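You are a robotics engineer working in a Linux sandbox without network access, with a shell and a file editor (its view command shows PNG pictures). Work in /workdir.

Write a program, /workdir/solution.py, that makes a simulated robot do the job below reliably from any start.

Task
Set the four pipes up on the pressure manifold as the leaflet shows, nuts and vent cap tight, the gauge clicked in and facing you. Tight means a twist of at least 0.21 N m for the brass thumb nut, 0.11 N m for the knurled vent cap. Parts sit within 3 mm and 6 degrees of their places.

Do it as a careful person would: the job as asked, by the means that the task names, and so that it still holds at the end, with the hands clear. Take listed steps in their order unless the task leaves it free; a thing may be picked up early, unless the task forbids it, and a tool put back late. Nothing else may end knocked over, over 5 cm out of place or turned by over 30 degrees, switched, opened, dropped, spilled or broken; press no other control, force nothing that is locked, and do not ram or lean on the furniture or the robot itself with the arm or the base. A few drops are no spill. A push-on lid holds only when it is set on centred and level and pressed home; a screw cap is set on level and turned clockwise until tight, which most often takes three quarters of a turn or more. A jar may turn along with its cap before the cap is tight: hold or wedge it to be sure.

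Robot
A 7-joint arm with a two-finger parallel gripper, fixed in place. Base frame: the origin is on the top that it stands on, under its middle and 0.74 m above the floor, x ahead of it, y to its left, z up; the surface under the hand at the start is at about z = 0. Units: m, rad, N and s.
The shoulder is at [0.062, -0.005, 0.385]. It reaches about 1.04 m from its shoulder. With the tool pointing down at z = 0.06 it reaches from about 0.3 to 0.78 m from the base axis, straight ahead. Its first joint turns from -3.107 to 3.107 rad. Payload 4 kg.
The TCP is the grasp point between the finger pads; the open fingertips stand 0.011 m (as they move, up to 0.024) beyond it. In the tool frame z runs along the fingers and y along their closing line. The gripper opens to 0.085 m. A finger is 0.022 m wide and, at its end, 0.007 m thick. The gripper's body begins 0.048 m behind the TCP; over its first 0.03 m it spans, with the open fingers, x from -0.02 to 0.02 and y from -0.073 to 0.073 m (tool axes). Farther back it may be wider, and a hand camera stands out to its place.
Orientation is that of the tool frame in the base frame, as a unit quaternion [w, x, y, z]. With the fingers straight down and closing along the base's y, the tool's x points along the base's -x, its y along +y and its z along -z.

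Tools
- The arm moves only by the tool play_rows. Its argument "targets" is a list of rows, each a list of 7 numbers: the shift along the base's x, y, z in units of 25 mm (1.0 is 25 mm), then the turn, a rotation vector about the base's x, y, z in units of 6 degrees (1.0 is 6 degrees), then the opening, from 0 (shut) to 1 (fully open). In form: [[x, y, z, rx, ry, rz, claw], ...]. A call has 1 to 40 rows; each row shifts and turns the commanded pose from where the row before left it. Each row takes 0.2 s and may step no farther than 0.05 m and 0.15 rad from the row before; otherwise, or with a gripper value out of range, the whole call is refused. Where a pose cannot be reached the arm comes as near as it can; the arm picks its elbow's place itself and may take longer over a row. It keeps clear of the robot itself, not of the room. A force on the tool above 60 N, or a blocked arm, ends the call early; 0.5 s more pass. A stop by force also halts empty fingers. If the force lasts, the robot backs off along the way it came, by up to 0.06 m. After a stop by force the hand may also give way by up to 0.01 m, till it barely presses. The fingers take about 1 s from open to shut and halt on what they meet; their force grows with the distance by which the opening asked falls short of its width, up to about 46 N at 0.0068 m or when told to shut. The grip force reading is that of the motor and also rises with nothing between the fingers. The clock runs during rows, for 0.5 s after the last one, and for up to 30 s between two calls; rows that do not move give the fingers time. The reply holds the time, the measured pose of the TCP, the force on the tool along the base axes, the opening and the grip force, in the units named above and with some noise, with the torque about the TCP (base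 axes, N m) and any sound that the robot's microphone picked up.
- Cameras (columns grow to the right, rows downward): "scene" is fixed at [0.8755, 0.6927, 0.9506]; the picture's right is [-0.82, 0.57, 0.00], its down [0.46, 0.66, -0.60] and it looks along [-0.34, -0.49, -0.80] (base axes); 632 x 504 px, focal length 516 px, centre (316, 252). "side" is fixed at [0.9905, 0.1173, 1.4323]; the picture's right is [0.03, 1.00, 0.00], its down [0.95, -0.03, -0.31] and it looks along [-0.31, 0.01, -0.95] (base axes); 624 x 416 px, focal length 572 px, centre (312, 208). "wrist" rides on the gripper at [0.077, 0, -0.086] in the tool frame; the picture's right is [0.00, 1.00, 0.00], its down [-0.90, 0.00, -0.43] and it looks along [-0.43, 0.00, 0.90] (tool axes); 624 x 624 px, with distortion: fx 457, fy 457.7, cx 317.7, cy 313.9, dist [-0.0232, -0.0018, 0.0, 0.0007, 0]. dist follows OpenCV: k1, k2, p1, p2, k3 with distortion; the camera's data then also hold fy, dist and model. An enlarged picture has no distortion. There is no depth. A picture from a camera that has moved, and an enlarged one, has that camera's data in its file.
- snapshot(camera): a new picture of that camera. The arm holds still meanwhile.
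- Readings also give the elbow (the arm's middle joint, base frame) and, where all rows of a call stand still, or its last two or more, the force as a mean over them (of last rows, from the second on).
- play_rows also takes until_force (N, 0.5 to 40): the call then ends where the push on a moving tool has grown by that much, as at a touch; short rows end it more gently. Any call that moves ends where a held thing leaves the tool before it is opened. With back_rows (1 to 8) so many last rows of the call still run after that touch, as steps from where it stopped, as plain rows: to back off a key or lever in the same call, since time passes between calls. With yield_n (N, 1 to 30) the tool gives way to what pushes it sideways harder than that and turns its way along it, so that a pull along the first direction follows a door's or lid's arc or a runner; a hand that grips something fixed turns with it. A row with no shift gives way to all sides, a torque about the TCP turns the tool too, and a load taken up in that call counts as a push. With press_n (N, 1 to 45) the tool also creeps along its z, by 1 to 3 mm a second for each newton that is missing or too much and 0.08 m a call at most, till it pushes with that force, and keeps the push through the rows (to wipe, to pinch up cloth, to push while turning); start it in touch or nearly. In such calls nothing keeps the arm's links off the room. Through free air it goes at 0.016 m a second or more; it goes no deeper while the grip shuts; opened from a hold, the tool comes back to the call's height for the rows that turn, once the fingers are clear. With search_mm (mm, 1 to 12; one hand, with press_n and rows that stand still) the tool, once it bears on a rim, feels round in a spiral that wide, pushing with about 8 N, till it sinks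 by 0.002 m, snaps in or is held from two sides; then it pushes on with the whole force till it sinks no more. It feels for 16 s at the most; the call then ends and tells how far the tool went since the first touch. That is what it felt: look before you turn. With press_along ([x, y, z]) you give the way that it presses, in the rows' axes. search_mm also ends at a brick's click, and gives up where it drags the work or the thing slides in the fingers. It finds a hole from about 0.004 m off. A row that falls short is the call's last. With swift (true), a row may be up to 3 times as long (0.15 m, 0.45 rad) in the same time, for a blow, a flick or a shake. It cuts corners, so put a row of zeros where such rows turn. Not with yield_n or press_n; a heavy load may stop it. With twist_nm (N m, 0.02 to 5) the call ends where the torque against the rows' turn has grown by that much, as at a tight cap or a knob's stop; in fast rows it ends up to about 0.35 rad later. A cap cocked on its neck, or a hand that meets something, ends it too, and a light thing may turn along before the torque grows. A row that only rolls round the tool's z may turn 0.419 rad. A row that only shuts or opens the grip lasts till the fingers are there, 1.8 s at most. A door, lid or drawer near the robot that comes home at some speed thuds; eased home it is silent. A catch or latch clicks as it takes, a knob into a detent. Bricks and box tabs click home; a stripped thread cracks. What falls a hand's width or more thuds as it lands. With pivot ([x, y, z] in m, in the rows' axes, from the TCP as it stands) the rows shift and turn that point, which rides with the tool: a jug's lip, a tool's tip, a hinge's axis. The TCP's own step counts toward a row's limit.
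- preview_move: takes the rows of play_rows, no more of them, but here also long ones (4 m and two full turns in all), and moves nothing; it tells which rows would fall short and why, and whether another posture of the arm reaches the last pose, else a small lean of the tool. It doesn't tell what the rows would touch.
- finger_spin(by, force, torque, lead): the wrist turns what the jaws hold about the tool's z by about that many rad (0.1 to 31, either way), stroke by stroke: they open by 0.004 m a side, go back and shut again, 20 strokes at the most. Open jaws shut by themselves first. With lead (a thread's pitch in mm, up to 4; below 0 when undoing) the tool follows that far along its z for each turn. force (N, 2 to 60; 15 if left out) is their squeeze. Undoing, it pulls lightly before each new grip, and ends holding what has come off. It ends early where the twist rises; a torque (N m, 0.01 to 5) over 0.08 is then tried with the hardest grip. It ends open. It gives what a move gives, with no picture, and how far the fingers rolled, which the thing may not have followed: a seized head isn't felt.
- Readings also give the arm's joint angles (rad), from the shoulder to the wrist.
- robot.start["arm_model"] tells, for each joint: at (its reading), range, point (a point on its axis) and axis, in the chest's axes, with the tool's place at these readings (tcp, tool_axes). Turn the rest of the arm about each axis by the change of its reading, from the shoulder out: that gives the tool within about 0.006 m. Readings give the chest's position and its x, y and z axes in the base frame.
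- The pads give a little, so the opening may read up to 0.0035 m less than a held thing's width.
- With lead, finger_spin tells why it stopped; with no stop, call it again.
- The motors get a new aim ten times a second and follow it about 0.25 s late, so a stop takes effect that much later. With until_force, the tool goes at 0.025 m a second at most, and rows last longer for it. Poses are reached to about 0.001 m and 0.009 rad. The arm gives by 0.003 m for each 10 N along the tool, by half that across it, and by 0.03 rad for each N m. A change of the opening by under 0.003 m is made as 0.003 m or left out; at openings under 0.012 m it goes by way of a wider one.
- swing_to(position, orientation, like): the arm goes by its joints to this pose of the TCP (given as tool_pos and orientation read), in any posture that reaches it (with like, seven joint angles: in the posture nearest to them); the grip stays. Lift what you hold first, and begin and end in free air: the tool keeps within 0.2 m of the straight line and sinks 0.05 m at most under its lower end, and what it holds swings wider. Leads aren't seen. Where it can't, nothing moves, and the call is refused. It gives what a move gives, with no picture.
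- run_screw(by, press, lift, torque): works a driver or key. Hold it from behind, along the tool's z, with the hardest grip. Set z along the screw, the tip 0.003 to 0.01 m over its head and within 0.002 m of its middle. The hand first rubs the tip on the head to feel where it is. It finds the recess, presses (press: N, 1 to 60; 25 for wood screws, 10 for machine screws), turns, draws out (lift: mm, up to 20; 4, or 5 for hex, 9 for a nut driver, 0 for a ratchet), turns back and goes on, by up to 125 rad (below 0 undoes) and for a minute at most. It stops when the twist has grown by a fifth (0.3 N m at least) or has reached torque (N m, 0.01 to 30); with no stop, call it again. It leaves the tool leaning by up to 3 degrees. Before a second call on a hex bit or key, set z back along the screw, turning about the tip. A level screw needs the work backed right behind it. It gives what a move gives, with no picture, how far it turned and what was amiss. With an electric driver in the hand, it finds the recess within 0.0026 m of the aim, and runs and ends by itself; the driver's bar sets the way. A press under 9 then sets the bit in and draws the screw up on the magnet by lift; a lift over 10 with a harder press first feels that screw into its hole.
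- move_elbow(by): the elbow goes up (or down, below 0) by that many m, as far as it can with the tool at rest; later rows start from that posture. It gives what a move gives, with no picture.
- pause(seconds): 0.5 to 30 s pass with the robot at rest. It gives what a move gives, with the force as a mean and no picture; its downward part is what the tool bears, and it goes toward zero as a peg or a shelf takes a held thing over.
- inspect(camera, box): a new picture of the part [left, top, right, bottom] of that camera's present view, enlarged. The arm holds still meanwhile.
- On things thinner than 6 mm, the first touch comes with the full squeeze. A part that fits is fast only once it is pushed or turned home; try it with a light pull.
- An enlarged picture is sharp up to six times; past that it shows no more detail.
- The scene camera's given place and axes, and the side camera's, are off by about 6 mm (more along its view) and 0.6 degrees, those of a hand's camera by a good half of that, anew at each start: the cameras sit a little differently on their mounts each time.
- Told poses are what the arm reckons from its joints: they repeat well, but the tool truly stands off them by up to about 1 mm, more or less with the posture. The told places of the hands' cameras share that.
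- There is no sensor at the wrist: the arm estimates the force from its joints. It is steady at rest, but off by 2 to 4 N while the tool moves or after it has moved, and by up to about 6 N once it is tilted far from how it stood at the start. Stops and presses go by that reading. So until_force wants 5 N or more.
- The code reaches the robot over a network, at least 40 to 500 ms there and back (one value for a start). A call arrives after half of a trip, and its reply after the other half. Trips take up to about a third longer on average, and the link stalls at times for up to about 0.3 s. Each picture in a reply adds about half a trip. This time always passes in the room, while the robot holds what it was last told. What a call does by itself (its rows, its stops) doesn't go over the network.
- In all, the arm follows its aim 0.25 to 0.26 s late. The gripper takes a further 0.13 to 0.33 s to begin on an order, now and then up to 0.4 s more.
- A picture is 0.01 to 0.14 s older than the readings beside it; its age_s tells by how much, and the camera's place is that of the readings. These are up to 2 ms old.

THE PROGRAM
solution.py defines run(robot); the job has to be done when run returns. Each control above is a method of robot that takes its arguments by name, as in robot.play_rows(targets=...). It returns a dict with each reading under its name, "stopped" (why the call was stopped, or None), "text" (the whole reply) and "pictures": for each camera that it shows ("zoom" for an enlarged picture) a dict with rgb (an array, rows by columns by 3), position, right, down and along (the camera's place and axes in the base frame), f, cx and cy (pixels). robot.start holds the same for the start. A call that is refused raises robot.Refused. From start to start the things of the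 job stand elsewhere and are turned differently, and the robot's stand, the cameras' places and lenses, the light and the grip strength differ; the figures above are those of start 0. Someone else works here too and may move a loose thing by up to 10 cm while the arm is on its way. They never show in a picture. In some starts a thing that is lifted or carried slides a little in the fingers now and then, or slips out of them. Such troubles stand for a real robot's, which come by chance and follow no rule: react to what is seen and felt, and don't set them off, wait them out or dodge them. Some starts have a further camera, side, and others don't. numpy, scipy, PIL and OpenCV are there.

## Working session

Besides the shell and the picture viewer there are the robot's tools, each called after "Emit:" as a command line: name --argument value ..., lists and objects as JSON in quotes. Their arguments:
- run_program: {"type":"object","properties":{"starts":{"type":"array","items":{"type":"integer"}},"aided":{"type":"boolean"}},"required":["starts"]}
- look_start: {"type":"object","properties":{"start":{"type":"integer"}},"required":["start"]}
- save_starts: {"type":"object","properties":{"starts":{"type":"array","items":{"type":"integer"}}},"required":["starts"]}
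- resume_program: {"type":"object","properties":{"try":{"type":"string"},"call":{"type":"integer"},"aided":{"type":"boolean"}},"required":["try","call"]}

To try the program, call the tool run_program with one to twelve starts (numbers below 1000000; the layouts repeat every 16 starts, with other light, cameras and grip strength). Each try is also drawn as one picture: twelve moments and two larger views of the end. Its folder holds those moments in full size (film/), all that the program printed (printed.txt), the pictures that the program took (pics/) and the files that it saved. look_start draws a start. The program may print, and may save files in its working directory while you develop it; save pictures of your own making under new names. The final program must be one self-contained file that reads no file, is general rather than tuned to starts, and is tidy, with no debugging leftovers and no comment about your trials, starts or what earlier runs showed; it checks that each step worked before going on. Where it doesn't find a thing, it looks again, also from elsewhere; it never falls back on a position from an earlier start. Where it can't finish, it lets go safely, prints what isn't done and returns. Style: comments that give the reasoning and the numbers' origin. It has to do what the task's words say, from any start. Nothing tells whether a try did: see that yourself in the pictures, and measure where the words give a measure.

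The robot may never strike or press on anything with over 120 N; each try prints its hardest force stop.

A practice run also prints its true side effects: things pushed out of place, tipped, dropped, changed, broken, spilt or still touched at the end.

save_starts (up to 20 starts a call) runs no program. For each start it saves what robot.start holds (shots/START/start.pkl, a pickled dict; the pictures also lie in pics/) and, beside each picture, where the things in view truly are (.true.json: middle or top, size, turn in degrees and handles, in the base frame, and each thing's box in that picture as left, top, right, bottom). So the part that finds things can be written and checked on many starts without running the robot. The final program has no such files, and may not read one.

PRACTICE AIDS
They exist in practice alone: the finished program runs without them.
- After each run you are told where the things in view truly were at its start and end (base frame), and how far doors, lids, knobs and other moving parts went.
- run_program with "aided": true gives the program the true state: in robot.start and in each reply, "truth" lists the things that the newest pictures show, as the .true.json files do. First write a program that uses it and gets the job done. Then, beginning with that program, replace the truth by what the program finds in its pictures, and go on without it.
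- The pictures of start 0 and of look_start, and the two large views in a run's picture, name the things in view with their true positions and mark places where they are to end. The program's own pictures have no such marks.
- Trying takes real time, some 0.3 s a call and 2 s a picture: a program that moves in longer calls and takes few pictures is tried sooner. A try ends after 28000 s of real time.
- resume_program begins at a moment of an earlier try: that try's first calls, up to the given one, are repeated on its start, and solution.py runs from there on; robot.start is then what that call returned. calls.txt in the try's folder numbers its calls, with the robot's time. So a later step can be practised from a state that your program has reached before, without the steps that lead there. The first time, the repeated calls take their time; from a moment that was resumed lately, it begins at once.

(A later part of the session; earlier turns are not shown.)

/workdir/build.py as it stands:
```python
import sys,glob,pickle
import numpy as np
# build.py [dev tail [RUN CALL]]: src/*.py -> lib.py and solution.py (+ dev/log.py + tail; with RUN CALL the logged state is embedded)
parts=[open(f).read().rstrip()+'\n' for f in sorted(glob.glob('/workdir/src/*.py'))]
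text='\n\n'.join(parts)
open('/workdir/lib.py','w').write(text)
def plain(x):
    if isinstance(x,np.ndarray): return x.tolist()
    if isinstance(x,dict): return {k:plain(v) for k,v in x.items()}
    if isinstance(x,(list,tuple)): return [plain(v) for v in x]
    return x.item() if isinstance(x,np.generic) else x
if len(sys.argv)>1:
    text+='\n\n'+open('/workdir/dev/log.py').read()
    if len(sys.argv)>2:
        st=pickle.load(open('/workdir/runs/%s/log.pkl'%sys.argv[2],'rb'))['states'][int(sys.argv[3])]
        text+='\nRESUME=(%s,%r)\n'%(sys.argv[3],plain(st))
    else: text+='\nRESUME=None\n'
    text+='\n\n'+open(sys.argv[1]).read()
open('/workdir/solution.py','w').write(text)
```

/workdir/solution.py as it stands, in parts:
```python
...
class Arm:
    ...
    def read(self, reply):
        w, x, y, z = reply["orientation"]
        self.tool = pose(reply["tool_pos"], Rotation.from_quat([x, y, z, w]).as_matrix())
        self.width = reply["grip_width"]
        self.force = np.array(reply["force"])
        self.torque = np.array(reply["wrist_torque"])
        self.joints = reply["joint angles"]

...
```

```bash
cd /workdir; cat src/70_job.py
```

```text
# ---------------------------------------------------------------------------
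# The job
# ---------------------------------------------------------------------------

# For each kind, in mm: the height of its place over the table; how far over that it
# comes to rest, to be pressed or screwed down; and how far over that it begins to enter.
Seat = collections.namedtuple("Seat", "height rest entry")
SEATS = {"gasket": Seat(20, 23, 0), "stopper": Seat(102, 0, 12), "yoke": Seat(128, 0, 26), "nut": Seat(138, 8.5, 7.5),
         "cap": Seat(29.5, 3, 8.5), "gauge": Seat(24, 1.5, 12.5), **{pipe: Seat(24, 0, 16) for pipe in PIPES}}
# For a press from above: the height of the part's top, how far past that the fingertips
# aim (the arm gives 0.3 mm for each newton), their opening, and the force that ends it.
PRESSES = {"gasket": (3.5 * MM, MM, 0.029, BUMP), "stopper": (26 * MM, 12 * MM, 0.014, 35)}
YAWS = np.radians(np.arange(0, 360, 10))


class Step:
    """A step of the leaflet: a kind of part, its place on the manifold, and the part once it is chosen."""

    def __init__(self, name, kind, at):
        self.name, self.kind, self.place = name, kind, at @ spot(0, 0, SEATS[kind].height)
        self.part = None
        self.fastened = kind not in ("nut", "cap", "gauge")
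        self.setbacks = 0

    def done(self):
        return self.part is not None and self.part.seated


def leaflet_steps(order):
    steps = [Step(f"{kind} on port {k + 1}", kind, PORTS[k])
             for row in (["gasket"] * 4, order, ["stopper"] * 4) for k, kind in enumerate(row)]
    return steps + [Step("yoke", "yoke", spot(0, 24)), Step("left nut", "nut", STUDS[0]),
                    Step("right nut, and both nuts tight", "nut", STUDS[1]),
                    Step("vent cap", "cap", VENT), Step("gauge", "gauge", SOCKET)]


class Job(Hands):
    def __init__(self, robot):
        super().__init__(robot)
        self.steps = []

    def goal(self, place):
        return self.one("manifold").at @ place

    def nearest(self, part, place):
        """Of the poses in which a part fills its place, the one most like its own."""
        return min(self.goal(place) @ symmetries(part.kind), key=lambda at: np.square(at - part.at)[:3, :3].sum())

    def offset(self, part, place):
        """How a part stands to its place: off to the side, over it, and turned."""
        twin = self.nearest(part, place)
        way, spin = part.centre() - apply(twin, part.middle), turn_of(twin[:3, :3].T @ part.at[:3, :3])
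        return np.hypot(*way[:2]), way[2], np.linalg.norm(spin if part.kind in OBLONG else spin[:2])

    def sits(self, part, place):
        """Within the task's 3 mm and 6 degrees, less what the pictures may be off by."""
        aside, over, turned = self.offset(part, place)
        return np.hypot(aside, over) < 2.5 * MM and turned < np.radians(4.5)

    def is_on(self, part, place):
        """Whether a gasket or a stopper needs only a press, or a nut or the cap only turns."""
        aside, over, turned = self.offset(part, place)
        most = {"gasket": 0.75, "stopper": 0.15, "nut": 0.15, "cap": 0.15}.get(part.kind, 0)
        highest = 11 if part.kind == "stopper" else SEATS[part.kind].rest + 3
        return aside < 4.5 * MM and -6 * MM < over < highest * MM and turned < most

    # -- Putting in -----------------------------------------------------------

    def way_to(self, place, like=None):
        """The Way in which to let go of the held part at its place; if it can be, with the hand turned as in `like`."""
        kind, goal = self.held.kind, self.goal(place)
        terrain = Terrain(self.things, goal[:3, 3])
        # The fingertip in a gasket's bore has to stay over the port, however deep it dips.
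        for more in range(-2, 5) if kind == "gasket" else (0,):
            access = Access(kind, inverse(self.held.at)[None], raised(goal, (SEATS[kind].rest + more) * MM), terrain, like=like)
            if np.isfinite(access.costs[0]):
                return access.way(0)
        self.set_aside()
        raise Trouble(f"the {kind} needs a new grip")

    def align(self, place):
        """Brings the held part just over its place. Returns the Way in which to let go of it."""
        arm, manifold, entry = self.arm, self.one("manifold"), SEATS[self.held.kind].entry * MM
        way = self.way_to(place)
        for _ in range(4):
            self.hover(way.at, entry + 0.013)
            if self.track(manifold, [self.snap()]) < 0.3:
                self.find_again(manifold)
            way = self.way_to(place, way)
            if np.linalg.norm(raised(way.tool, entry + 0.013) - arm.aim) < 0.1:
                arm.line(raised(way.tool, entry + 4 * MM))
                arm.settle(raised(way.tool, entry + 4 * MM), 0.4 * MM)
                return way
        raise Trouble(f"the {self.held.kind} won't line up with its place")

    def put_in(self, step):
        """Lowers the held part into its place as far as it goes, and lets go."""
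        way = self.align(step.place)
        self.arm.heard = ""
        if step.kind == "gasket":
            # A fingertip fills part of its bore, so it is let fall from just over the port.
            self.check(self.arm.line(way.tool))
        else:
            # A stopper that has entered its pipe may stick. Drawn out again, it would take the pipe along.
            self.lower(way.tool, 3 * MM, 9.5 * MM if step.kind == "stopper" else 2.5 * MM)
        if step.kind == "stopper":
            self.arm.line(raised(way.tool, -0.008), 0.002, until_force=18)
        step.fastened = self.click() if step.kind == "gauge" else step.kind not in THREADS
        self.let_go(way.opening)

    def click(self):
        """Presses the held gauge home, no harder than need be. Returns whether it was heard to snap in."""
        arm = self.arm
        # It takes up to 45 N. The arm gives 0.3 mm for each newton, and the stop comes
        # a row late, so the last press reaches about 50 N.
        for force, stride in ((18, MM), (30, MM), (40, 2.5 * MM)):
            if "snap" not in arm.heard and self.grips(self.held):
                arm.line(raised(arm.tool, -0.004 - 0.4 * MM * force), stride, until_force=force)
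                arm.line(arm.tool)
        return "snap" in arm.heard

    def sight(self, part, place):
        """A part under the hand, as a picture shows it on the axis of its place. None if it isn't there."""
        twin = self.nearest(part, place)
        view, others = self.snap(part.placed(twin)), self.without(part)
        loose = np.array([MM, MM, 2 * MM, 0.03, 0.03, 0.05])
        heights = np.arange(0, SEATS[part.kind].rest + 2, 3) * MM if part.kind in THREADS else [0]
        seen = max((fit(part.placed(raised(twin, z)), [view], others, loose, (3,) + FINE) for z in heights), key=lambda seen: seen.support)
        return seen if seen.support > 0.45 and likeness(seen, [view], others) > 0.4 else None

    def confirm(self, part, place):
        seen = self.sight(part, place)
        if not seen or not self.sits(seen, place):
            raise Trouble(f"the {part.kind} doesn't seem to sit in its place")

    def come_over(self, part, place, tools, opening):
        """Goes over the first of some tool poses for a part in its place.
        Returns them, corrected by where the manifold shows from there."""
        manifold = self.one("manifold")
        before = manifold.at
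        self.travel(raised(tools[0], 0.04), opening)
        self.arm.settle(raised(tools[0], 0.04), MM)
        self.track(manifold, [self.snap()])
        part.move(self.goal(place))
        return manifold.at @ inverse(before) @ tools

    def press(self, part, place, costs=0):
        """Presses a part down with both fingertips. `costs` are for the headings
        in YAWS of their closing line. Returns the heading that it took."""
        arm, goal = self.arm, self.goal(place)
        top, past, opening, force = PRESSES[part.kind]
        terrain = Terrain(self.without(part), goal[:3, 3])
        tools = np.array([pose(goal[:3, 3] + UP * (top + tip(opening)), turn(UP * (yaw + np.pi / 2)) @ DOWN) for yaw in YAWS])
        # A port leaves the fingers just 2 mm, so the rest of the room is judged with wider ones.
        best = np.argmin(costs + terrain.strain(tools) + terrain.cramp(tools, opening + 0.016))
        tool = self.come_over(part, place, tools[[best]], opening)[0]
        arm.line(raised(tool, 0.021))
        arm.settle(raised(tool, 0.021))
        arm.line(raised(tool, -past), 0.002, until_force=force)
        # A gasket that clings to the fingertips for a moment ends the move early.
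        if arm.line(raised(tool, 0.05), 0.008):
            arm.line(raised(tool, 0.05), 0.008)
        return YAWS[best]

    # -- Gaskets ----------------------------------------------------------------

    def push(self, gasket, push):
        """Takes one pad along a path that was planned for the gasket's known place."""
        arm, centre = self.arm, gasket.centre()
        self.travel(raised(push.tools[0], 0.035), push.opening)
        arm.settle(raised(push.tools[0], 0.035), MM)
        self.look_again(gasket)
        start, pressed, lifted, end = shifted(push.tools, gasket.centre() - centre)
        self.check(arm.line(start, 0.004, until_force=BUMP))
        arm.settle(start, 0.4 * MM)
        gasket.move(push.landing)
        self.check(arm.follow(blend(start, pressed, MM) + blend(pressed, lifted, MM) + blend(lifted, end, 0.003)))
        arm.line(raised(end, 0.03))

    def flick(self, gasket):
        """Pushes a gasket off its peg."""
        for attempt in range(4):
            ways = flicks(gasket, self.without(gasket))
            if not ways:
                raise Trouble("there is no room at the gasket's peg")
            self.push(gasket, ways[min(attempt, len(ways) - 1)])
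            self.examine(gasket)
            if not on_peg(gasket):
                return
        raise Trouble("the gasket stays on its peg")

    def hanging(self, gasket, place):
        """Measures a gasket that is round its port, from the hand over it."""
        goal, others = self.goal(place), self.without(gasket)
        view = self.snap(gasket.placed(raised(goal, 0.01)))
        guesses = [gasket.placed(goal @ pose(UP * z * MM, turn(UP * yaw) @ turn((tilt, 0, 0))))
                   for z, tilt in ((0, 0), (6, 0), (13, 0.25), (15, 0.55), (21, 0)) for yaw in YAWS[::4 if tilt else len(YAWS)]]
        guesses.sort(key=lambda guess: -likeness(guess, [view], others))
        loose = np.array([MM, MM, 5 * MM, 0.3, 0.3, 0.3])
        seen = max((fit(guess, [view], others, loose, (3,) + FINE) for guess in guesses[:4]), key=lambda seen: seen.support)
        gasket.move(seen.at)
        if seen.support < 0.55 or not self.is_on(gasket, place):
            raise Trouble("the gasket isn't round its port")

    def seat_gasket(self, gasket, place):
        """A gasket that falls onto its port mostly hangs there aslant. The fingertips, astride the
        port, take it down, best if one meets its high side first. Where it jams, they try crosswise.
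        Past 27 degrees its high side lies over the port, and a press would tip it off."""
        tried = np.zeros(len(YAWS))
        for _ in range(6):
            self.hanging(gasket, place)
            if self.sits(gasket, place):
                return
            steep = self.offset(gasket, place)[2] > np.radians(27)
            ways = steep and rightings(gasket, raised(self.goal(place), 0.021), self.without(gasket))
            if ways:
                self.push(gasket, ways[0])
            else:
                yaw = self.press(gasket, place, tried + np.sin(YAWS - heading(gasket.at[:3, 2])) ** 2)
                tried += 1.5 * np.cos(YAWS - yaw) ** 2
        raise Trouble("the gasket won't go down")

    # -- Threads ----------------------------------------------------------------

    def screw(self, step, home):
        """Turns a nut or the cap till it is tight, or if not `home`, down to a millimetre over its seat."""
        arm, part, place = self.arm, step.part, step.place
        opening, tight = width_of(part.kind) + 9 * MM, False
        tools = stroke(part.placed(self.goal(place)), self.without(part), opening)
        for _ in range(5):
            tools = self.come_over(part, place, tools, opening)
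            seen = self.sight(part, place)
            if not seen:
                raise Trouble(f"the {part.kind} isn't on its thread")
            part.move(seen.at)
            over = self.offset(part, place)[1]
            if tight if home else over < 1.6 * MM:
                return
            if over < -2.2 * MM:
                raise Trouble(f"the {part.kind} goes down past its seat")
            arm.line(raised(tools[0], 0.022))
            self.check(arm.line(tools[0], 0.004, until_force=BUMP))
            rows_a_metre = 2 * np.pi / STROKE_STEP / THREADS[part.kind].pitch
            if home:
                tight = self.tighten(part, tools[:41], opening, (over + 1.5 * MM) * rows_a_metre)
            else:
                rows = int((over - MM) * rows_a_metre)
                while rows > 1 and self.wring(part, tools[:rows + 1], opening, 2) is None:
                    rows -= len(tools) - 1
            arm.line(raised(arm.aim, 0.04), 0.008)
        raise Trouble(f"the {part.kind} turns without going down")

    def tighten(self, part, tools, opening, rows):
        """Strokes of about so many rows in all. Returns whether the part is tight: it then
        stops the hand twice running, within the 0.3 rad that the pads may give."""
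        stalls = 0
        for _ in range(int(max(rows, 0) / len(tools)) + 3):
            turned = self.wring(part, tools, opening, 1)
            stalls = stalls + 1 if turned is not None and turned < 0.3 else 0
            if stalls == 2:
                return True
        return False

    def wring(self, part, tools, opening, pace):
        """One stroke, by `pace` of the tool poses in a row: back to the first one, grip, turn and let go.
        Returns the angle after which the twist stopped it, or None if it didn't."""
        arm, thread = self.arm, THREADS[part.kind]

        def turned_from(tool, to):
            return (heading(tool[:3, 1]) - heading(to[:3, 1]) + 0.5) % (2 * np.pi) - 0.5

        swing, axis = turned_from(tools[0], arm.aim), pose(part.at[:3, 3])
        back = [axis @ flat_pose(0, 0, 0, yaw) @ inverse(axis) @ tools[0] for yaw in np.linspace(-swing, 0, int(abs(swing) / 0.135) + 2)]
        self.check(arm.follow(back + back[-1:]))
        arm.settle(tools[0], 0.8 * MM)
        arm.grip(0)
        if not self.grips(part):
            arm.grip(opening)
            raise Trouble(f"the {part.kind} isn't between the fingers")
        start = arm.tool
        rows = [raised(tool, -k * STROKE_STEP / (2 * np.pi) * thread.pitch) for k, tool in enumerate(tools)]
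        stopped = arm.follow(rows[pace::pace], twist_nm=thread.twist)
        turned = turned_from(start, arm.tool)
        arm.grip(opening)
        if stopped and "torque" not in stopped:
            self.check(stopped)
        return turned if stopped else None

    def fasten(self, step):
        """A nut that is tightened alone tips the yoke, so both are run down first."""
        alike = [other for other in self.steps if other.kind == step.kind]
        if step.kind == "nut":
            self.screw(step, home=False)
        if all(other is step or other.done() for other in alike):
            for other in alike:
                self.screw(other, home=True)
        step.fastened = True

    # -- One step, and all of them ------------------------------------------------

    def choose(self, kind):
        """The loose part of a kind that has most room round it."""
        parts = [part for part in self.all(kind) if all(part is not step.part for step in self.steps)]
        if not parts:
            parts = [self.seek(kind, self.things)]
            self.things += parts
        tall = np.vstack([thing.corners() for thing in self.things if thing.kind in PARTS or thing.kind == "leaflet"])
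        return min(parts, key=lambda part: (np.hypot(*(tall - part.centre())[:, :2].T) < 0.06).sum())

    def look_at(self, part, place):
        """Examines a part. One that was last known over its place may be anywhere on its way in."""
        goal, seat, also = self.goal(place), SEATS[part.kind], []
        if self.offset(part, place)[0] < 0.02:
            also = [part.at] + [raised(goal, z * MM) for z in np.arange(0, seat.rest + seat.entry + 1, 4)]
            part.move(raised(goal, seat.rest * MM / 2))
        self.examine(part, also)

    def assemble(self, step):
        """Does one step, going on from wherever an earlier try has left its part."""
        kind, place = step.kind, step.place
        if self.held and self.held is not step.part:
            self.set_aside()
        part = step.part = step.part or self.choose(kind)
        if not self.held:
            self.look_at(part, place)
            if step.fastened and self.sits(part, place):
                return
            if not self.is_on(part, place):
                if kind == "gasket" and on_peg(part) and not bears(self.one("manifold"), part):
                    self.flick(part)
                self.fetch(part, raised(self.goal(place), SEATS[kind].rest * MM))
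        if self.held:
            self.put_in(step)
        elif kind == "stopper":
            self.press(part, place)
        if kind == "gasket":
            return self.seat_gasket(part, place)
        if kind in THREADS:
            self.fasten(step)
        if not step.fastened:
            raise Trouble(f"the {kind} doesn't click in")
        self.confirm(part, place)

    def review(self):
        """Looks the manifold over. A part that has left its place has to be put in anew."""
        manifold = self.one("manifold")
        wide, _ = self.views_of(manifold, 2, 0.33, False)
        if self.track(manifold, wide, (30, 20, 12, 8, 4, 2.5)) < 0.25:
            return self.find_again(manifold)
        for step in reversed(self.steps):
            # A gasket can't leave its port, nor another part before what lies over it.
            if step.done() and step.kind != "gasket":
                part, others = step.part, self.without(step.part)
                covered = np.isfinite(first_met([other for other in others if other.seated], part.centre(), UP[None])[0][0])
                part.seated = covered or likeness(part, wide, others, unseen=1) > 0.15

    def work(self):
        """Does the steps in their order, and looks the work over after each setback and at the end."""
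        unsure = False
        while unsure or self.undone():
            step = (self.undone() or self.steps[-1:])[0]
            try:
                if unsure and not self.held:
                    self.review()
                    unsure = False
                else:
                    self.assemble(step)
                    step.part.move(self.nearest(step.part, step.place))
                    step.part.seated = True
                    unsure = unsure or not self.undone()
            except Trouble as trouble:
                step.setbacks += 3 if isinstance(trouble, Lost) else 1
                if step.setbacks > 5:
                    raise
                print(f"{step.name}: {trouble}; trying again.")
                self.recover()
                unsure = any(other.done() for other in self.steps)

    def undone(self):
        return [step for step in self.steps if not step.done()]

    def prepare(self):
        """Finds the things and reads the leaflet."""
        for last in (False, False, True):
            try:
                self.survey()
                self.steps = leaflet_steps(self.read_leaflet())
                return
            except Trouble as trouble:
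                if last:
                    raise
                print(f"Looking round: {trouble}; trying again.")
                self.recover()

    def withdraw(self):
        """Puts down whatever the hand holds, and takes it well clear."""
        for _ in range(3):
            try:
                if self.held:
                    self.set_aside()
            except Trouble:
                self.recover()
        self.arm.line(raised(self.arm.aim, max(SURVEY_HEIGHT - self.arm.aim[2, 3], 0)))


def run(robot):
    job = Job(robot)
    try:
        job.prepare()
        job.work()
        print("The manifold is set up.")
    except Trouble as trouble:
        undone = [step.name for step in job.undone()] if job.steps else ["every step"]
        print(f"Giving up: {trouble}. Not done: {'; '.join(undone + ['the last look'])}.")
    job.withdraw()
```

```bash
cd /workdir; python build.py dev/t_all.py; cat dev/t_all.py; cat dev/log.py | head -150; python -c "import ast;ast.parse(open('solution.py').read())"
```

```text
def strip(b,step,levels):
    arm=b.arm; part,place=step.part,step.place; op=width_of(part.kind)+0.009; out=[]
    tools=stroke(part.placed(b.goal(place)),b.without(part),op); tools=b.come_over(part,place,tools,op)
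    arm.line(raised(tools[0],0.022)); arm.line(tools[0],0.004,until_force=BUMP)
    for level in levels:
        THREADS[part.kind]=Thread(THREADS[part.kind].pitch,level); arm.heard=''
        t=b.wring(part,tools[:21],op,1); out.append('%s:%s%s'%(level,t and round(t,2),arm.heard))
        if arm.heard or t is None: break
    arm.line(raised(arm.aim,0.04),0.008); print('STRIP',part.kind,' '.join(out))
STRIP=True
def run(robot):
    b=begin(robot)
    try:
        prepare(b); b.work(); verdict(b); print('DONE')
        if STRIP:
            QUIET[0]=True
            strip(b,b.steps[15],(0.3,0.4,0.55,0.75,1.0)); strip(b,b.steps[13],(0.45,0.6,0.8,1.1))
    except Trouble as e: print('GIVING UP',e)
    finally: save()
    b.withdraw()
# ---- dev logging ----
import pickle,time
LOG=[]; MOVES=[]; CALLS=[0]
import resource; T0=time.time()
DEV=open('dev.txt','w'); _print=print
def P(*a): _print('[%d %.0fs]'%(CALLS[0],CLOCK[0]),*a,file=DEV,flush=True)
def print(*a): P('>>',*a); _print('[%d]'%CALLS[0],' '.join(map(str,a))[:130])
CLOCK=[0]; TRUTH={}
def mm(v,d=1): return np.round(np.asarray(v)*1e3,d).tolist()
def dg(v,d=1): return np.round(np.degrees(v),d).tolist()
def instrument(b,first=0):
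    CALLS[0]=first
    call=b.arm.call
    def call2(name,**k):
        r=call(name,**k); CALLS[0]+=1; CLOCK[0]=r.get('clock',CLOCK[0])
        MOVES.append((CALLS[0],name,b.arm.tool,b.arm.width,b.arm.force,b.arm.torque,b.arm.joints,{x:y for x,y in k.items() if x!='targets'},len(k.get('targets',[]))))
        if r.get('truth'): TRUTH['now']=r['truth']; watch(b,r['truth'])
        if r.get('stopped') and not (QUIET[0] and 'torque grew' in r['stopped']): P('  STOP',r['stopped'].replace('stopped in ','').replace('the force on the tool changed by as much as was asked','force').replace('the torque grew by the amount asked','twist').split(';')[0][:90],'F',np.round(b.arm.force,1).tolist())
        snd=r.get('sound') or r.get('sounds') or r.get('heard')
        if snd: P('  SOUND',[(k,v) for k,v in r.items() if v is snd]); b.arm.heard+='' if r.get('heard') else str(snd)
        return r
    b.arm.call=call2
    snap=b.snap
    def snap2(*a,**k):
        v=snap(*a,**k); LOG.append(dict(call=CALLS[0],tool=v.tool,w=v.width,white=v.white,q=b.arm.joints,corr=b.correction,state=state(b))); return v
    b.snap=snap2
def state(b): return dict(things=[(t.kind,t.at,t.seated) for t in b.things],held=b.held and (b.held.kind,b.held.at),corr=b.correction,table=b.table is not None and cv2.convexHull(np.float32(b.table))[:,0],white=b.whole.white,opening=b.arm.opening,aim=b.arm.aim)
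STATES={}
def checkpoint(b,name):
    STATES[CALLS[0]]=state(b); P('==',name,'(real %.0f cpu %.0f rss %d)'%(time.time()-T0,time.process_time(),resource.getrusage(0).ru_maxrss/1024))
def restore(b,st):
    b.things=[]
    for k,a,s in st['things']: t=Thing(k,np.array(a)); t.seated=s; b.things.append(t)
    b.held=st['held'] and Thing(st['held'][0],np.array(st['held'][1])); b.correction=np.array(st['corr']); b.table=np.array(st['table']); b.whole.white=np.float32(st['white']); b.arm.opening=st['opening']; b.arm.aim=np.array(st['aim'])
def save(): pickle.dump(dict(log=LOG,states=STATES,moves=MOVES),open('log.pkl','wb'))
def err(t):
    tt=[x for x in TRUTH.get('now') or [] if t.kind.split()[0] in x['name']]
    if not tt: return ''
    x=min(tt,key=lambda x:np.linalg.norm(x['centre']-t.centre())); return 'err %s tilt %s'%(mm(t.centre()-x['centre']),x.get('tilt'))
def wrap_method(cls,name,after):
    f=getattr(cls,name)
    def g(self,*a,**k):
        r=f(self,*a,**k); after(self,r,*a); return r
    setattr(cls,name,g)
_fit=fit; LASTFIT=[None]
def fit(*a,**k):
    r=_fit(*a,**k); LASTFIT[0]=r; return r
wrap_method(Bench,'examine',lambda b,r,t,*a:P('examined',t.kind,mm(t.centre()),'tilt',dg(tilt_of(t.at)),err(t)))
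wrap_method(Bench,'find_near',lambda b,r,t:P('FIND NEAR',r,t.kind,mm(t.centre()),'tilt',dg(tilt_of(t.at)),err(t)))
wrap_method(Bench,'seek',lambda b,t,*a:P('SOUGHT',t.kind,mm(t.centre()),'tilt',dg(tilt_of(t.at)),err(t)))
wrap_method(Job,'review',lambda b,r:P('reviewed; undone',[s.name for s in b.undone() if s.part]))
_measure=Bench.measure
def measure(b,t,*a):
    r=_measure(b,t,*a)
    if not r: P('  NOT THERE',t.kind,mm(t.centre()),err(t))
    return r
Bench.measure=measure
WATCH={}
def watch(b,r):
    # reports loose things whose true place jumps while they are not in the hand
    for x in r:
        k=x['name']; c=np.array(x['centre']); old=WATCH.setdefault(k,[])
        if not any(np.linalg.norm(c-o)<0.006 for o in old):
            if SURVEYED[0] and np.linalg.norm(c-b.arm.tool[:3,3])>0.06 and not (b.held and b.held.kind.split()[0] in k): P('  TRUTH new place',k,mm(c,0),'tilt',x.get('tilt'))
            old.append(c)
SURVEYED=[False]
_lih=Hands.look_in_hand
def lih(self):
    a=self.held.placed(self.held.at); _lih(self); h=self.held
    P('  in hand',h.kind,'w',mm(self.arm.width),'moved',mm(h.centre()-a.centre()),dg(turn_of(h.at[:3,:3]@a.at[:3,:3].T)),'sup %.2f'%h.support)
Hands.look_in_hand=lih
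_track=Bench.track
def track(self,t,v,*k):
    a=t.at; r=_track(self,t,v,*k)
    if t.kind=='manifold' or np.abs(t.at-a).max()>0.002: P('  track',t.kind,mm((t.at-a)[:2,3]),dg(wrap(heading(t.at[:3,0])-heading(a[:3,0])),2),'sup %.2f'%r)
    return r
Bench.track=track
_plan=plan
def plan(t,*a):
    r=_plan(t,*a)
    P('  plan',t.kind,r and 'lean %.0f gap %.1f > lean %.0f %s'%(180-dg(tilt_of(r[0].tool)),(r[0].opening-width_of(t.kind))*500,180-dg(tilt_of(r[1].tool)),'goal' if r[2] else 'station %s tilt %.0f'%(mm(r[1].at[:3,3],0),dg(tilt_of(r[1].at))))); return r
def begin(robot):
    if RESUME:
        st=dict(robot.pause(seconds=0.5)); st['pictures']=robot.snapshot(camera='wrist')['pictures']; robot.start=st
    b=Job(robot); instrument(b,RESUME[0]+2 if RESUME else 0)
    if RESUME: restore(b,RESUME[1])
    return b
def _wrung(b,t,part,*a):
    m=[m for m in MOVES if 'twist_nm' in m[7]][-1]
    if t is not None or VERBOSE[0]: P('   stroke',t and round(t,2),'T',np.round(m[5],2).tolist(),'F',np.round(m[4],1).tolist(),'w',mm(m[3]),'z',mm(m[2][2,3]))
wrap_method(Job,'wring',_wrung)
def _sighted(b,s,part,place):
    if part.kind in THREADS: P('  sight',part.kind,s and (mm(b.offset(s,place)[:2]),'sup %.2f'%s.support,err(s)))
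wrap_method(Job,'sight',_sighted)
wrap_method(Job,'hanging',lambda b,r,g,place:P('  hanging',mm(b.offset(g,place)[:2]),'tilt',dg(b.offset(g,place)[2]),err(g)))
wrap_method(Bench,'unwind',lambda b,r:P('  UNWOUND',np.round(b.arm.joints,2).tolist()))
wrap_method(Job,'push',lambda b,r,g,p:P('  pushed, opening',mm(p.opening)))
VERBOSE=[False]; QUIET=[False]
_confirm=Job.confirm
def confirm(b,part,place):
    try: _confirm(b,part,place)
    finally:
        s=LASTFIT[0]; a,o,t=b.offset(s,place); P('  confirm',part.kind,'aside',mm(a),'over',mm(o),'turned',dg(t),'sup %.2f'%s.support,err(s))
Job.confirm=confirm
ORDER=list(PIPES)
_assemble=Job.assemble
def assemble(b,step):
    _assemble(b,step); step.part.move(b.nearest(step.part,step.place)); step.part.seated=True; checkpoint(b,step.name); save()
Job.assemble=assemble
_recover=Job.recover
def recover(b):
    P('RECOVER held',b.held and b.held.kind,'w',mm(b.arm.width),'tool',mm(b.arm.tool[:3,3],0)); _recover(b)
Job.recover=recover
def prepare(b):
    if not RESUME:
        b.prepare(); P('found',len(b.things),[s.kind for s in b.steps[4:8]]==ORDER,'manifold z',mm(b.one('manifold').at[2,3]))
        for t in b.things:
            if 'tray' in t.kind or t.kind=='manifold':
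                o=[c for k,v in WATCH.items() if t.kind.split()[-1] in k for c in v]
                if o: P('  ',t.kind,'off',mm(min(np.linalg.norm((c-t.centre())[:2]) for c in o)),'sup %.2f'%getattr(t,'support',0))
        checkpoint(b,'survey')
    else:
        b.steps=leaflet_steps(ORDER)
        for s in b.steps:
            for t in b.all(s.kind):
                if t.seated and b.offset(t,s.place)[0]<0.01: s.part=t; s.fastened=True
    SURVEYED[0]=True
def verdict(b):
    T=TRUTH.get('now') or []; m=[x for x in T if 'manifold' in x['name']]
    if not m: return
    M=b.one('manifold').at.copy(); M[:2,3]=m[0]['centre'][:2]; M[2,3]=0; out=[]
    for s in b.steps:
        g=apply(M@s.place,Thing(s.kind,np.eye(4)).middle); tt=[x for x in T if s.kind.split()[0] in x['name'] and np.linalg.norm(x['centre']-g)<0.02]
        if tt: d=tt[0]['centre']-g; out.append('%s %.1f/%.1f/%s'%(s.kind[:3],1e3*np.hypot(*d[:2]),1e3*d[2],tt[0].get('tilt')))
    P('TRUE aside/over/tilt',' '.join(out))
def phantoms(b):
    for name,kind,place in steps(ORDER)[:15]:
        t=Thing(kind,b.goal(place)); t.seated=True; b.things.append(t)
def Z(b,tool): return 'dz %.1f dxy %s F %s T %s w %.1f'%((b.arm.tool[2,3]-tool[2,3])*1e3,mm((b.arm.tool-tool)[:2,3]),np.round(b.arm.force,1).tolist(),np.round(b.arm.torque,2).tolist(),b.arm.width*1e3)
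```

Emit:
run_program --starts '[0,1,4,5,6,9,10,12]' --aided true

```text
start 0: the program ran to its end; ended at 2131 s after 1257 calls; force stops 0; side effects: none; picture: runs/038_start0/film.png
truly, at the start (base frame, m): pressure manifold middle [0.507, 0.24, 0.077], turned 90.0 degrees; flat gasket middle [0.605, 0.015, 0.022], turned 90.0 degrees; blue test pipe middle [0.41, -0.096, 0.053], turned 16.0 degrees; brass stopper middle [0.648, -0.236, 0.02], turned 160.0 degrees; flat gasket middle [0.535, 0.015, 0.022], turned 90.0 degrees; green test pipe middle [0.429, -0.226, 0.045], turned 55.0 degrees; brass stopper middle [0.535, -0.06, 0.028], turned 90.0 degrees; flat gasket middle [0.465, 0.015, 0.022], turned 90.0 degrees; black test pipe middle [0.514, -0.256, 0.045], turned 76.0 degrees; brass stopper middle [0.473, -0.11, 0.028], turned 39.0 degrees; flat gasket middle [0.395, 0.015, 0.022], turned 90.0 degrees; yellow test pipe middle [0.289, -0.096, 0.015], turned 92.0 degrees; brass stopper middle [0.616, 0.118, 0.02], turned -135.0 degrees; clamp yoke middle [0.526, 0.494, 0.025], turned -178.0 degrees; brass thumb nut middle [0.534, 0.412, 0.008], turned -18.0 degrees; brass thumb nut middle [0.53, 0.545, 0.016], turned -176.0 degrees
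truly, at the end (base frame, m): pressure manifold middle [0.507, 0.239, 0.077], turned 90.0 degrees; flat gasket middle [0.483, 0.165, 0.023], turned 74.0 degrees; blue test pipe middle [0.483, 0.165, 0.07], turned 104.0 degrees; brass stopper middle [0.484, 0.165, 0.122], turned -119.0 degrees; flat gasket middle [0.483, 0.314, 0.023], turned -84.0 degrees; green test pipe middle [0.483, 0.215, 0.07], turned 157.0 degrees; brass stopper middle [0.484, 0.314, 0.122], turned 180.0 degrees; flat gasket middle [0.484, 0.265, 0.023], turned -59.0 degrees; black test pipe middle [0.484, 0.264, 0.07], turned 178.0 degrees; brass stopper middle [0.484, 0.265, 0.122], turned 136.0 degrees; flat gasket middle [0.484, 0.214, 0.023], turned 81.0 degrees; yellow test pipe middle [0.483, 0.314, 0.07], turned -43.0 degrees; brass stopper middle [0.484, 0.215, 0.122], turned -68.0 degrees; clamp yoke middle [0.483, 0.239, 0.134], turned -90.0 degrees; brass thumb nut middle [0.483, 0.122, 0.147], turned -162.0 degrees; brass thumb nut middle [0.484, 0.358, 0.147], turned 161.0 degrees
[1210] DONE
[1237] STRIP cap 0.3:0.08 0.4:0.11 0.55:0.14 0.75:1.25 1.0:None
[1256] STRIP nut 0.45:0.01 0.6:0.48 0.8:None

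start 1: the program ran to its end; ended at 2185 s after 1220 calls; force stops 0; side effects: none; picture: runs/038_start1/film.png
truly, at the start (base frame, m): pressure manifold middle [0.511, 0.041, 0.077], turned 88.0 degrees; flat gasket middle [0.605, -0.185, 0.022], turned 90.0 degrees; blue test pipe middle [0.625, -0.437, 0.045], turned 78.0 degrees; brass stopper middle [0.453, -0.371, 0.028], turned 86.0 degrees; flat gasket middle [0.535, -0.185, 0.022], turned 90.0 degrees; green test pipe middle [0.672, -0.322, 0.045], turned 95.0 degrees; brass stopper middle [0.535, -0.26, 0.028], turned 90.0 degrees; flat gasket middle [0.465, -0.185, 0.022], turned 90.0 degrees; black test pipe middle [0.411, -0.249, 0.053], turned -177.0 degrees; brass stopper middle [0.465, -0.26, 0.028], turned 90.0 degrees; flat gasket middle [0.395, -0.185, 0.022], turned 90.0 degrees; yellow test pipe middle [0.507, -0.33, 0.053], turned 113.0 degrees; brass stopper middle [0.489, -0.427, 0.02], turned 70.0 degrees; clamp yoke middle [0.5, 0.295, 0.025], turned 180.0 degrees; brass thumb nut middle [0.619, 0.1, 0.008], turned -43.0 degrees; brass thumb nut middle [0.506, 0.352, 0.016], turned -33.0 degrees
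truly, at the end (base frame, m): pressure manifold middle [0.511, 0.041, 0.077], turned 88.0 degrees; flat gasket middle [0.485, -0.032, 0.023], turned 102.0 degrees; blue test pipe middle [0.485, -0.033, 0.07], turned 37.0 degrees; brass stopper middle [0.487, 0.067, 0.122], turned -112.0 degrees; flat gasket middle [0.487, 0.017, 0.023], turned -54.0 degrees; green test pipe middle [0.486, 0.017, 0.07], turned -167.0 degrees; brass stopper middle [0.486, 0.017, 0.122], turned 162.0 degrees; flat gasket middle [0.487, 0.067, 0.023], turned -99.0 degrees; black test pipe middle [0.487, 0.067, 0.07], turned -75.0 degrees; brass stopper middle [0.486, -0.032, 0.122], turned 59.0 degrees; flat gasket middle [0.489, 0.117, 0.023], turned -154.0 degrees; yellow test pipe middle [0.489, 0.117, 0.07], turned -130.0 degrees; brass stopper middle [0.489, 0.117, 0.122], turned -163.0 degrees; clamp yoke middle [0.487, 0.041, 0.134], turned -92.0 degrees; brass thumb nut middle [0.483, -0.076, 0.147], turned -135.0 degrees; brass thumb nut middle [0.49, 0.16, 0.147], turned -100.0 degrees
[564] stopper on port 2: there is no room to grip the stopper; trying again.
[1176] DONE
[1203] STRIP cap 0.3:0.06 0.4:0.07 0.55:0.05 0.75:0.61 1.0:None
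[1219] STRIP nut 0.45:0.02 0.6:None

start 4: the program ran to its end; ended at 2294 s after 1407 calls; force stops 0; side effects: none; picture: runs/038_start4/film.png
truly, at the start (base frame, m): pressure manifold middle [0.525, 0.227, 0.077], turned 87.0 degrees; flat gasket middle [0.605, -0.035, 0.022], turned 90.0 degrees; blue test pipe middle [0.358, -0.212, 0.053], turned 87.0 degrees; brass stopper middle [0.653, 0.18, 0.02], turned -59.0 degrees; flat gasket middle [0.535, -0.035, 0.022], turned 90.0 degrees; green test pipe middle [0.57, 0.042, 0.045], turned 158.0 degrees; brass stopper middle [0.516, -0.095, 0.028], turned -117.0 degrees; flat gasket middle [0.465, -0.035, 0.022], turned 90.0 degrees; black test pipe middle [0.56, -0.288, 0.045], turned -92.0 degrees; brass stopper middle [0.453, -0.158, 0.028], turned 109.0 degrees; flat gasket middle [0.395, -0.035, 0.022], turned 90.0 degrees; yellow test pipe middle [0.304, -0.23, 0.045], turned -174.0 degrees; brass stopper middle [0.41, -0.274, 0.016], turned -26.0 degrees; clamp yoke middle [0.5, 0.445, 0.025], turned 180.0 degrees; brass thumb nut middle [0.335, 0.534, 0.008], turned -131.0 degrees; brass thumb nut middle [0.54, 0.497, 0.016], turned -72.0 degrees
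truly, at the end (base frame, m): pressure manifold middle [0.525, 0.227, 0.077], turned 87.0 degrees; flat gasket middle [0.498, 0.153, 0.023], turned 70.0 degrees; blue test pipe middle [0.497, 0.153, 0.07], turned -59.0 degrees; brass stopper middle [0.505, 0.303, 0.122], turned 0.0 degrees; flat gasket middle [0.505, 0.303, 0.023], turned 122.0 degrees; green test pipe middle [0.501, 0.203, 0.07], turned -128.0 degrees; brass stopper middle [0.498, 0.152, 0.122], turned -78.0 degrees; flat gasket middle [0.503, 0.253, 0.023], turned 44.0 degrees; black test pipe middle [0.502, 0.252, 0.07], turned 3.0 degrees; brass stopper middle [0.501, 0.203, 0.122], turned -142.0 degrees; flat gasket middle [0.5, 0.203, 0.023], turned 141.0 degrees; yellow test pipe middle [0.505, 0.303, 0.07], turned 152.0 degrees; brass stopper middle [0.503, 0.253, 0.122], turned -9.0 degrees; clamp yoke middle [0.501, 0.227, 0.134], turned -93.0 degrees; brass thumb nut middle [0.507, 0.346, 0.147], turned -98.0 degrees; brass thumb nut middle [0.496, 0.11, 0.147], turned -175.0 degrees
[1368] DONE
[1391] STRIP cap 0.3:0.22 0.4:0.3 0.55:0.31 0.75:None
[1406] STRIP nut 0.45:0.09 0.6:None

start 5: the program ran to its end; ended at 2111 s after 1298 calls; force stops 0; side effects: none; picture: runs/038_start5/film.png
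truly, at the start (base frame, m): pressure manifold middle [0.518, 0.199, 0.077], turned 131.0 degrees; flat gasket middle [0.771, 0.085, 0.022], turned 135.0 degrees; blue test pipe middle [0.63, 0.249, 0.045], turned -146.0 degrees; brass stopper middle [0.919, -0.17, 0.02], turned -35.0 degrees; flat gasket middle [0.721, 0.036, 0.022], turned 135.0 degrees; green test pipe middle [0.95, -0.118, 0.045], turned 58.0 degrees; brass stopper middle [0.774, -0.017, 0.028], turned 135.0 degrees; flat gasket middle [0.672, -0.014, 0.022], turned 135.0 degrees; black test pipe middle [0.68, -0.257, 0.015], turned 135.0 degrees; brass stopper middle [0.724, -0.096, 0.028], turned 173.0 degrees; flat gasket middle [0.622, -0.063, 0.022], turned 135.0 degrees; yellow test pipe middle [0.817, -0.239, 0.045], turned -116.0 degrees; brass stopper middle [0.636, -0.206, 0.02], turned -40.0 degrees; clamp yoke middle [0.339, 0.359, 0.025], turned -139.0 degrees; brass thumb nut middle [0.39, 0.19, 0.008], turned 40.0 degrees; brass thumb nut middle [0.307, 0.456, 0.016], turned 131.0 degrees
truly, at the end (base frame, m): pressure manifold middle [0.518, 0.199, 0.077], turned 131.0 degrees; flat gasket middle [0.549, 0.126, 0.023], turned 113.0 degrees; blue test pipe middle [0.549, 0.127, 0.07], turned 172.0 degrees; brass stopper middle [0.452, 0.24, 0.122], turned -65.0 degrees; flat gasket middle [0.451, 0.239, 0.023], turned 160.0 degrees; green test pipe middle [0.517, 0.164, 0.07], turned 107.0 degrees; brass stopper middle [0.484, 0.202, 0.122], turned 103.0 degrees; flat gasket middle [0.484, 0.202, 0.023], turned -92.0 degrees; black test pipe middle [0.484, 0.202, 0.07], turned 146.0 degrees; brass stopper middle [0.517, 0.164, 0.122], turned 143.0 degrees; flat gasket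 middle [0.516, 0.163, 0.023], turned 136.0 degrees; yellow test pipe middle [0.451, 0.239, 0.07], turned 33.0 degrees; brass stopper middle [0.549, 0.127, 0.122], turned -33.0 degrees; clamp yoke middle [0.5, 0.183, 0.134], turned 131.0 degrees; brass thumb nut middle [0.578, 0.094, 0.147], turned 92.0 degrees; brass thumb nut middle [0.422, 0.272, 0.147], turned -156.0 degrees
[1254] DONE
[1277] STRIP cap 0.3:0.3 0.4:0.24 0.55:0.32 0.75:None
[1297] STRIP nut 0.45:0.1 0.6:0.13 0.8:None

start 6: the program ran to its end; ended at 2065 s after 1250 calls; force stops 0; side effects: none; picture: runs/038_start6/film.png
truly, at the start (base frame, m): pressure manifold middle [0.484, 0.042, 0.077], turned 131.0 degrees; flat gasket middle [0.709, -0.054, 0.022], turned 136.0 degrees; blue test pipe middle [0.568, -0.338, 0.045], turned 21.0 degrees; brass stopper middle [0.763, -0.105, 0.028], turned 136.0 degrees; flat gasket middle [0.661, -0.104, 0.022], turned 136.0 degrees; green test pipe middle [0.623, -0.436, 0.045], turned 152.0 degrees; brass stopper middle [0.715, -0.156, 0.028], turned 136.0 degrees; flat gasket middle [0.612, -0.155, 0.022], turned 136.0 degrees; black test pipe middle [0.634, -0.314, 0.053], turned 36.0 degrees; brass stopper middle [0.672, -0.195, 0.028], turned -76.0 degrees; flat gasket middle [0.564, -0.206, 0.022], turned 136.0 degrees; yellow test pipe middle [0.622, 0.054, 0.045], turned -128.0 degrees; brass stopper middle [0.902, -0.223, 0.02], turned -102.0 degrees; clamp yoke middle [0.286, 0.228, 0.025], turned -133.0 degrees; brass thumb nut middle [0.459, 0.234, 0.008], turned 112.0 degrees; brass thumb nut middle [0.243, 0.322, 0.016], turned 137.0 degrees
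truly, at the end (base frame, m): pressure manifold middle [0.484, 0.042, 0.077], turned 131.0 degrees; flat gasket middle [0.482, 0.008, 0.023], turned 109.0 degrees; blue test pipe middle [0.515, -0.03, 0.07], turned 25.0 degrees; brass stopper middle [0.482, 0.008, 0.122], turned 103.0 degrees; flat gasket middle [0.449, 0.045, 0.023], turned 147.0 degrees; green test pipe middle [0.482, 0.007, 0.07], turned 115.0 degrees; brass stopper middle [0.45, 0.045, 0.122], turned 82.0 degrees; flat gasket middle [0.416, 0.083, 0.023], turned -144.0 degrees; black test pipe middle [0.45, 0.045, 0.07], turned 29.0 degrees; brass stopper middle [0.416, 0.082, 0.122], turned -98.0 degrees; flat gasket middle [0.515, -0.03, 0.023], turned 76.0 degrees; yellow test pipe middle [0.416, 0.082, 0.07], turned -159.0 degrees; brass stopper middle [0.516, -0.03, 0.122], turned -172.0 degrees; clamp yoke middle [0.466, 0.027, 0.134], turned 131.0 degrees; brass thumb nut middle [0.544, -0.062, 0.147], turned 10.0 degrees; brass thumb nut middle [0.388, 0.115, 0.147], turned 100.0 degrees
[1099] gauge: the arm doesn't reach; trying again.
[1112] gauge: the gauge needs a new grip; trying again.
[1200] DONE
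[1228] STRIP cap 0.3:0.22 0.4:0.16 0.55:0.33 0.75:0.29 1.0:None
[1249] STRIP nut 0.45:0.12 0.6:0.68 0.8:None

start 9: the program ran to its end; ended at 488 s after 370 calls; force stops 0; side effects: none; picture: runs/038_start9/film.png
truly, at the start (base frame, m): pressure manifold middle [0.511, -0.025, 0.077], turned 96.0 degrees; flat gasket middle [0.605, -0.285, 0.022], turned 90.0 degrees; blue test pipe middle [0.641, -0.396, 0.053], turned -123.0 degrees; brass stopper middle [0.629, -0.143, 0.02], turned 18.0 degrees; flat gasket middle [0.535, -0.285, 0.022], turned 90.0 degrees; green test pipe middle [0.48, -0.53, 0.045], turned -34.0 degrees; brass stopper middle [0.524, -0.368, 0.028], turned -33.0 degrees; flat gasket middle [0.465, -0.285, 0.022], turned 90.0 degrees; black test pipe middle [0.679, -0.3, 0.045], turned -176.0 degrees; brass stopper middle [0.454, -0.366, 0.028], turned 58.0 degrees; flat gasket middle [0.395, -0.285, 0.022], turned 90.0 degrees; yellow test pipe middle [0.355, -0.543, 0.045], turned 180.0 degrees; brass stopper middle [0.304, -0.392, 0.02], turned 136.0 degrees; clamp yoke middle [0.495, 0.199, 0.025], turned 178.0 degrees; brass thumb nut middle [0.492, 0.36, 0.016], turned -60.0 degrees; brass thumb nut middle [0.53, 0.255, 0.016], turned 51.0 degrees
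truly, at the end (base frame, m): pressure manifold middle [0.511, -0.025, 0.077], turned 96.0 degrees; flat gasket middle [0.622, -0.311, 0.022], turned 86.0 degrees; blue test pipe middle [0.651, -0.424, 0.053], turned -127.0 degrees; brass stopper middle [0.629, -0.143, 0.02], turned 18.0 degrees; flat gasket middle [0.552, -0.307, 0.022], turned 86.0 degrees; green test pipe middle [0.48, -0.53, 0.045], turned -34.0 degrees; brass stopper middle [0.576, -0.213, 0.02], turned -16.0 degrees; flat gasket middle [0.493, -0.301, 0.02], turned 109.0 degrees; black test pipe middle [0.679, -0.3, 0.045], turned -176.0 degrees; brass stopper middle [0.62, -0.001, 0.02], turned 95.0 degrees; flat gasket middle [0.495, -0.102, 0.023], turned 113.0 degrees; yellow test pipe middle [0.355, -0.543, 0.045], turned 180.0 degrees; brass stopper middle [0.304, -0.392, 0.02], turned 136.0 degrees; clamp yoke middle [0.495, 0.199, 0.025], turned 178.0 degrees; brass thumb nut middle [0.492, 0.36, 0.016], turned -60.0 degrees; brass thumb nut middle [0.53, 0.255, 0.016], turned 51.0 degrees
[285] gasket on port 2: there is no room to grip the gasket; trying again.
[302] gasket on port 2: there is no room to grip the gasket; trying again.
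[319] gasket on port 2: there is no room to grip the gasket; trying again.
[335] gasket on port 2: there is no room to grip the gasket; trying again.
[352] gasket on port 2: there is no room to grip the gasket; trying again.
[369] GIVING UP there is no room to grip the gasket

start 10: the program ran to its end; ended at 2517 s after 1641 calls; force stops 0; side effects: hm gauge on the floor; picture: runs/038_start10/film.png
truly, at the start (base frame, m): pressure manifold middle [0.504, 0.065, 0.077], turned 94.0 degrees; flat gasket middle [0.605, -0.185, 0.022], turned 90.0 degrees; blue test pipe middle [0.357, -0.431, 0.045], turned 136.0 degrees; brass stopper middle [0.6, -0.465, 0.02], turned 165.0 degrees; flat gasket middle [0.535, -0.185, 0.022], turned 90.0 degrees; green test pipe middle [0.513, -0.41, 0.045], turned -93.0 degrees; brass stopper middle [0.535, -0.26, 0.028], turned 90.0 degrees; flat gasket middle [0.465, -0.185, 0.022], turned 90.0 degrees; black test pipe middle [0.423, -0.338, 0.053], turned 120.0 degrees; brass stopper middle [0.442, -0.248, 0.028], turned 110.0 degrees; flat gasket middle [0.395, -0.185, 0.022], turned 90.0 degrees; yellow test pipe middle [0.608, -0.057, 0.045], turned 125.0 degrees; brass stopper middle [0.687, -0.329, 0.02], turned 109.0 degrees; clamp yoke middle [0.53, 0.315, 0.025], turned -168.0 degrees; brass thumb nut middle [0.632, 0.033, 0.008], turned -169.0 degrees; brass thumb nut middle [0.549, 0.416, 0.016], turned 102.0 degrees
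truly, at the end (base frame, m): pressure manifold middle [0.504, 0.065, 0.077], turned 94.0 degrees; flat gasket middle [0.486, -0.011, 0.023], turned 48.0 degrees; blue test pipe middle [0.485, -0.01, 0.07], turned 122.0 degrees; brass stopper middle [0.485, -0.01, 0.122], turned 154.0 degrees; flat gasket middle [0.479, 0.089, 0.023], turned 168.0 degrees; green test pipe middle [0.483, 0.039, 0.07], turned 20.0 degrees; brass stopper middle [0.476, 0.139, 0.122], turned -158.0 degrees; flat gasket middle [0.476, 0.138, 0.023], turned -150.0 degrees; black test pipe middle [0.479, 0.089, 0.07], turned -123.0 degrees; brass stopper middle [0.48, 0.089, 0.122], turned -142.0 degrees; flat gasket middle [0.482, 0.039, 0.023], turned 108.0 degrees; yellow test pipe middle [0.476, 0.139, 0.07], turned -131.0 degrees; brass stopper middle [0.483, 0.039, 0.122], turned -139.0 degrees; clamp yoke middle [0.48, 0.063, 0.134], turned -87.0 degrees; brass thumb nut middle [0.488, -0.054, 0.147], turned 122.0 degrees; brass thumb nut middle [0.473, 0.182, 0.147], turned 88.0 degrees
[1221] gauge: the arm stopped: stopped in row 6: the held thing left the tool; the commanded pose is now the measured one; trying again.
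[1430] gauge: the gauge is nowhere to be seen; trying again.
[1640] GIVING UP the gauge is nowhere to be seen

start 12: the program ran to its end; ended at 2502 s after 1186 calls; force stops 0; side effects: none; picture: runs/038_start12/film.png
truly, at the start (base frame, m): pressure manifold middle [0.504, 0.266, 0.077], turned 91.0 degrees; flat gasket middle [0.605, 0.015, 0.022], turned 90.0 degrees; blue test pipe middle [0.526, -0.253, 0.045], turned -65.0 degrees; brass stopper middle [0.614, 0.236, 0.02], turned 166.0 degrees; flat gasket middle [0.535, 0.015, 0.022], turned 90.0 degrees; green test pipe middle [0.463, -0.222, 0.045], turned -45.0 degrees; brass stopper middle [0.535, -0.06, 0.028], turned 90.0 degrees; flat gasket middle [0.465, 0.015, 0.022], turned 90.0 degrees; black test pipe middle [0.642, -0.133, 0.053], turned -17.0 degrees; brass stopper middle [0.464, -0.095, 0.028], turned -64.0 degrees; flat gasket middle [0.395, 0.015, 0.022], turned 90.0 degrees; yellow test pipe middle [0.601, -0.238, 0.045], turned -63.0 degrees; brass stopper middle [0.657, 0.116, 0.02], turned 35.0 degrees; clamp yoke middle [0.5, 0.501, 0.025], turned -179.0 degrees; brass thumb nut middle [0.55, 0.637, 0.016], turned -137.0 degrees; brass thumb nut middle [0.547, 0.563, 0.016], turned -119.0 degrees
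truly, at the end (base frame, m): pressure manifold middle [0.504, 0.266, 0.077], turned 91.0 degrees; flat gasket middle [0.481, 0.19, 0.023], turned 79.0 degrees; blue test pipe middle [0.481, 0.191, 0.07], turned 38.0 degrees; brass stopper middle [0.482, 0.191, 0.122], turned -153.0 degrees; flat gasket middle [0.478, 0.341, 0.023], turned -86.0 degrees; green test pipe middle [0.48, 0.24, 0.07], turned 57.0 degrees; brass stopper middle [0.479, 0.341, 0.122], turned -180.0 degrees; flat gasket middle [0.479, 0.291, 0.023], turned -174.0 degrees; black test pipe middle [0.479, 0.291, 0.07], turned 72.0 degrees; brass stopper middle [0.48, 0.291, 0.122], turned 98.0 degrees; flat gasket middle [0.48, 0.241, 0.023], turned 150.0 degrees; yellow test pipe middle [0.479, 0.341, 0.07], turned 29.0 degrees; brass stopper middle [0.48, 0.241, 0.122], turned 108.0 degrees; clamp yoke middle [0.48, 0.265, 0.134], turned -89.0 degrees; brass thumb nut middle [0.482, 0.148, 0.147], turned 78.0 degrees; brass thumb nut middle [0.478, 0.384, 0.147], turned -122.0 degrees
[942] vent cap: the cap needs a new grip; trying again.
[1145] DONE
[1174] STRIP cap 0.3:0.16 0.4:0.15 0.55:0.21 0.75:0.22 1.0:None
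[1185] STRIP nut 0.45:None
```

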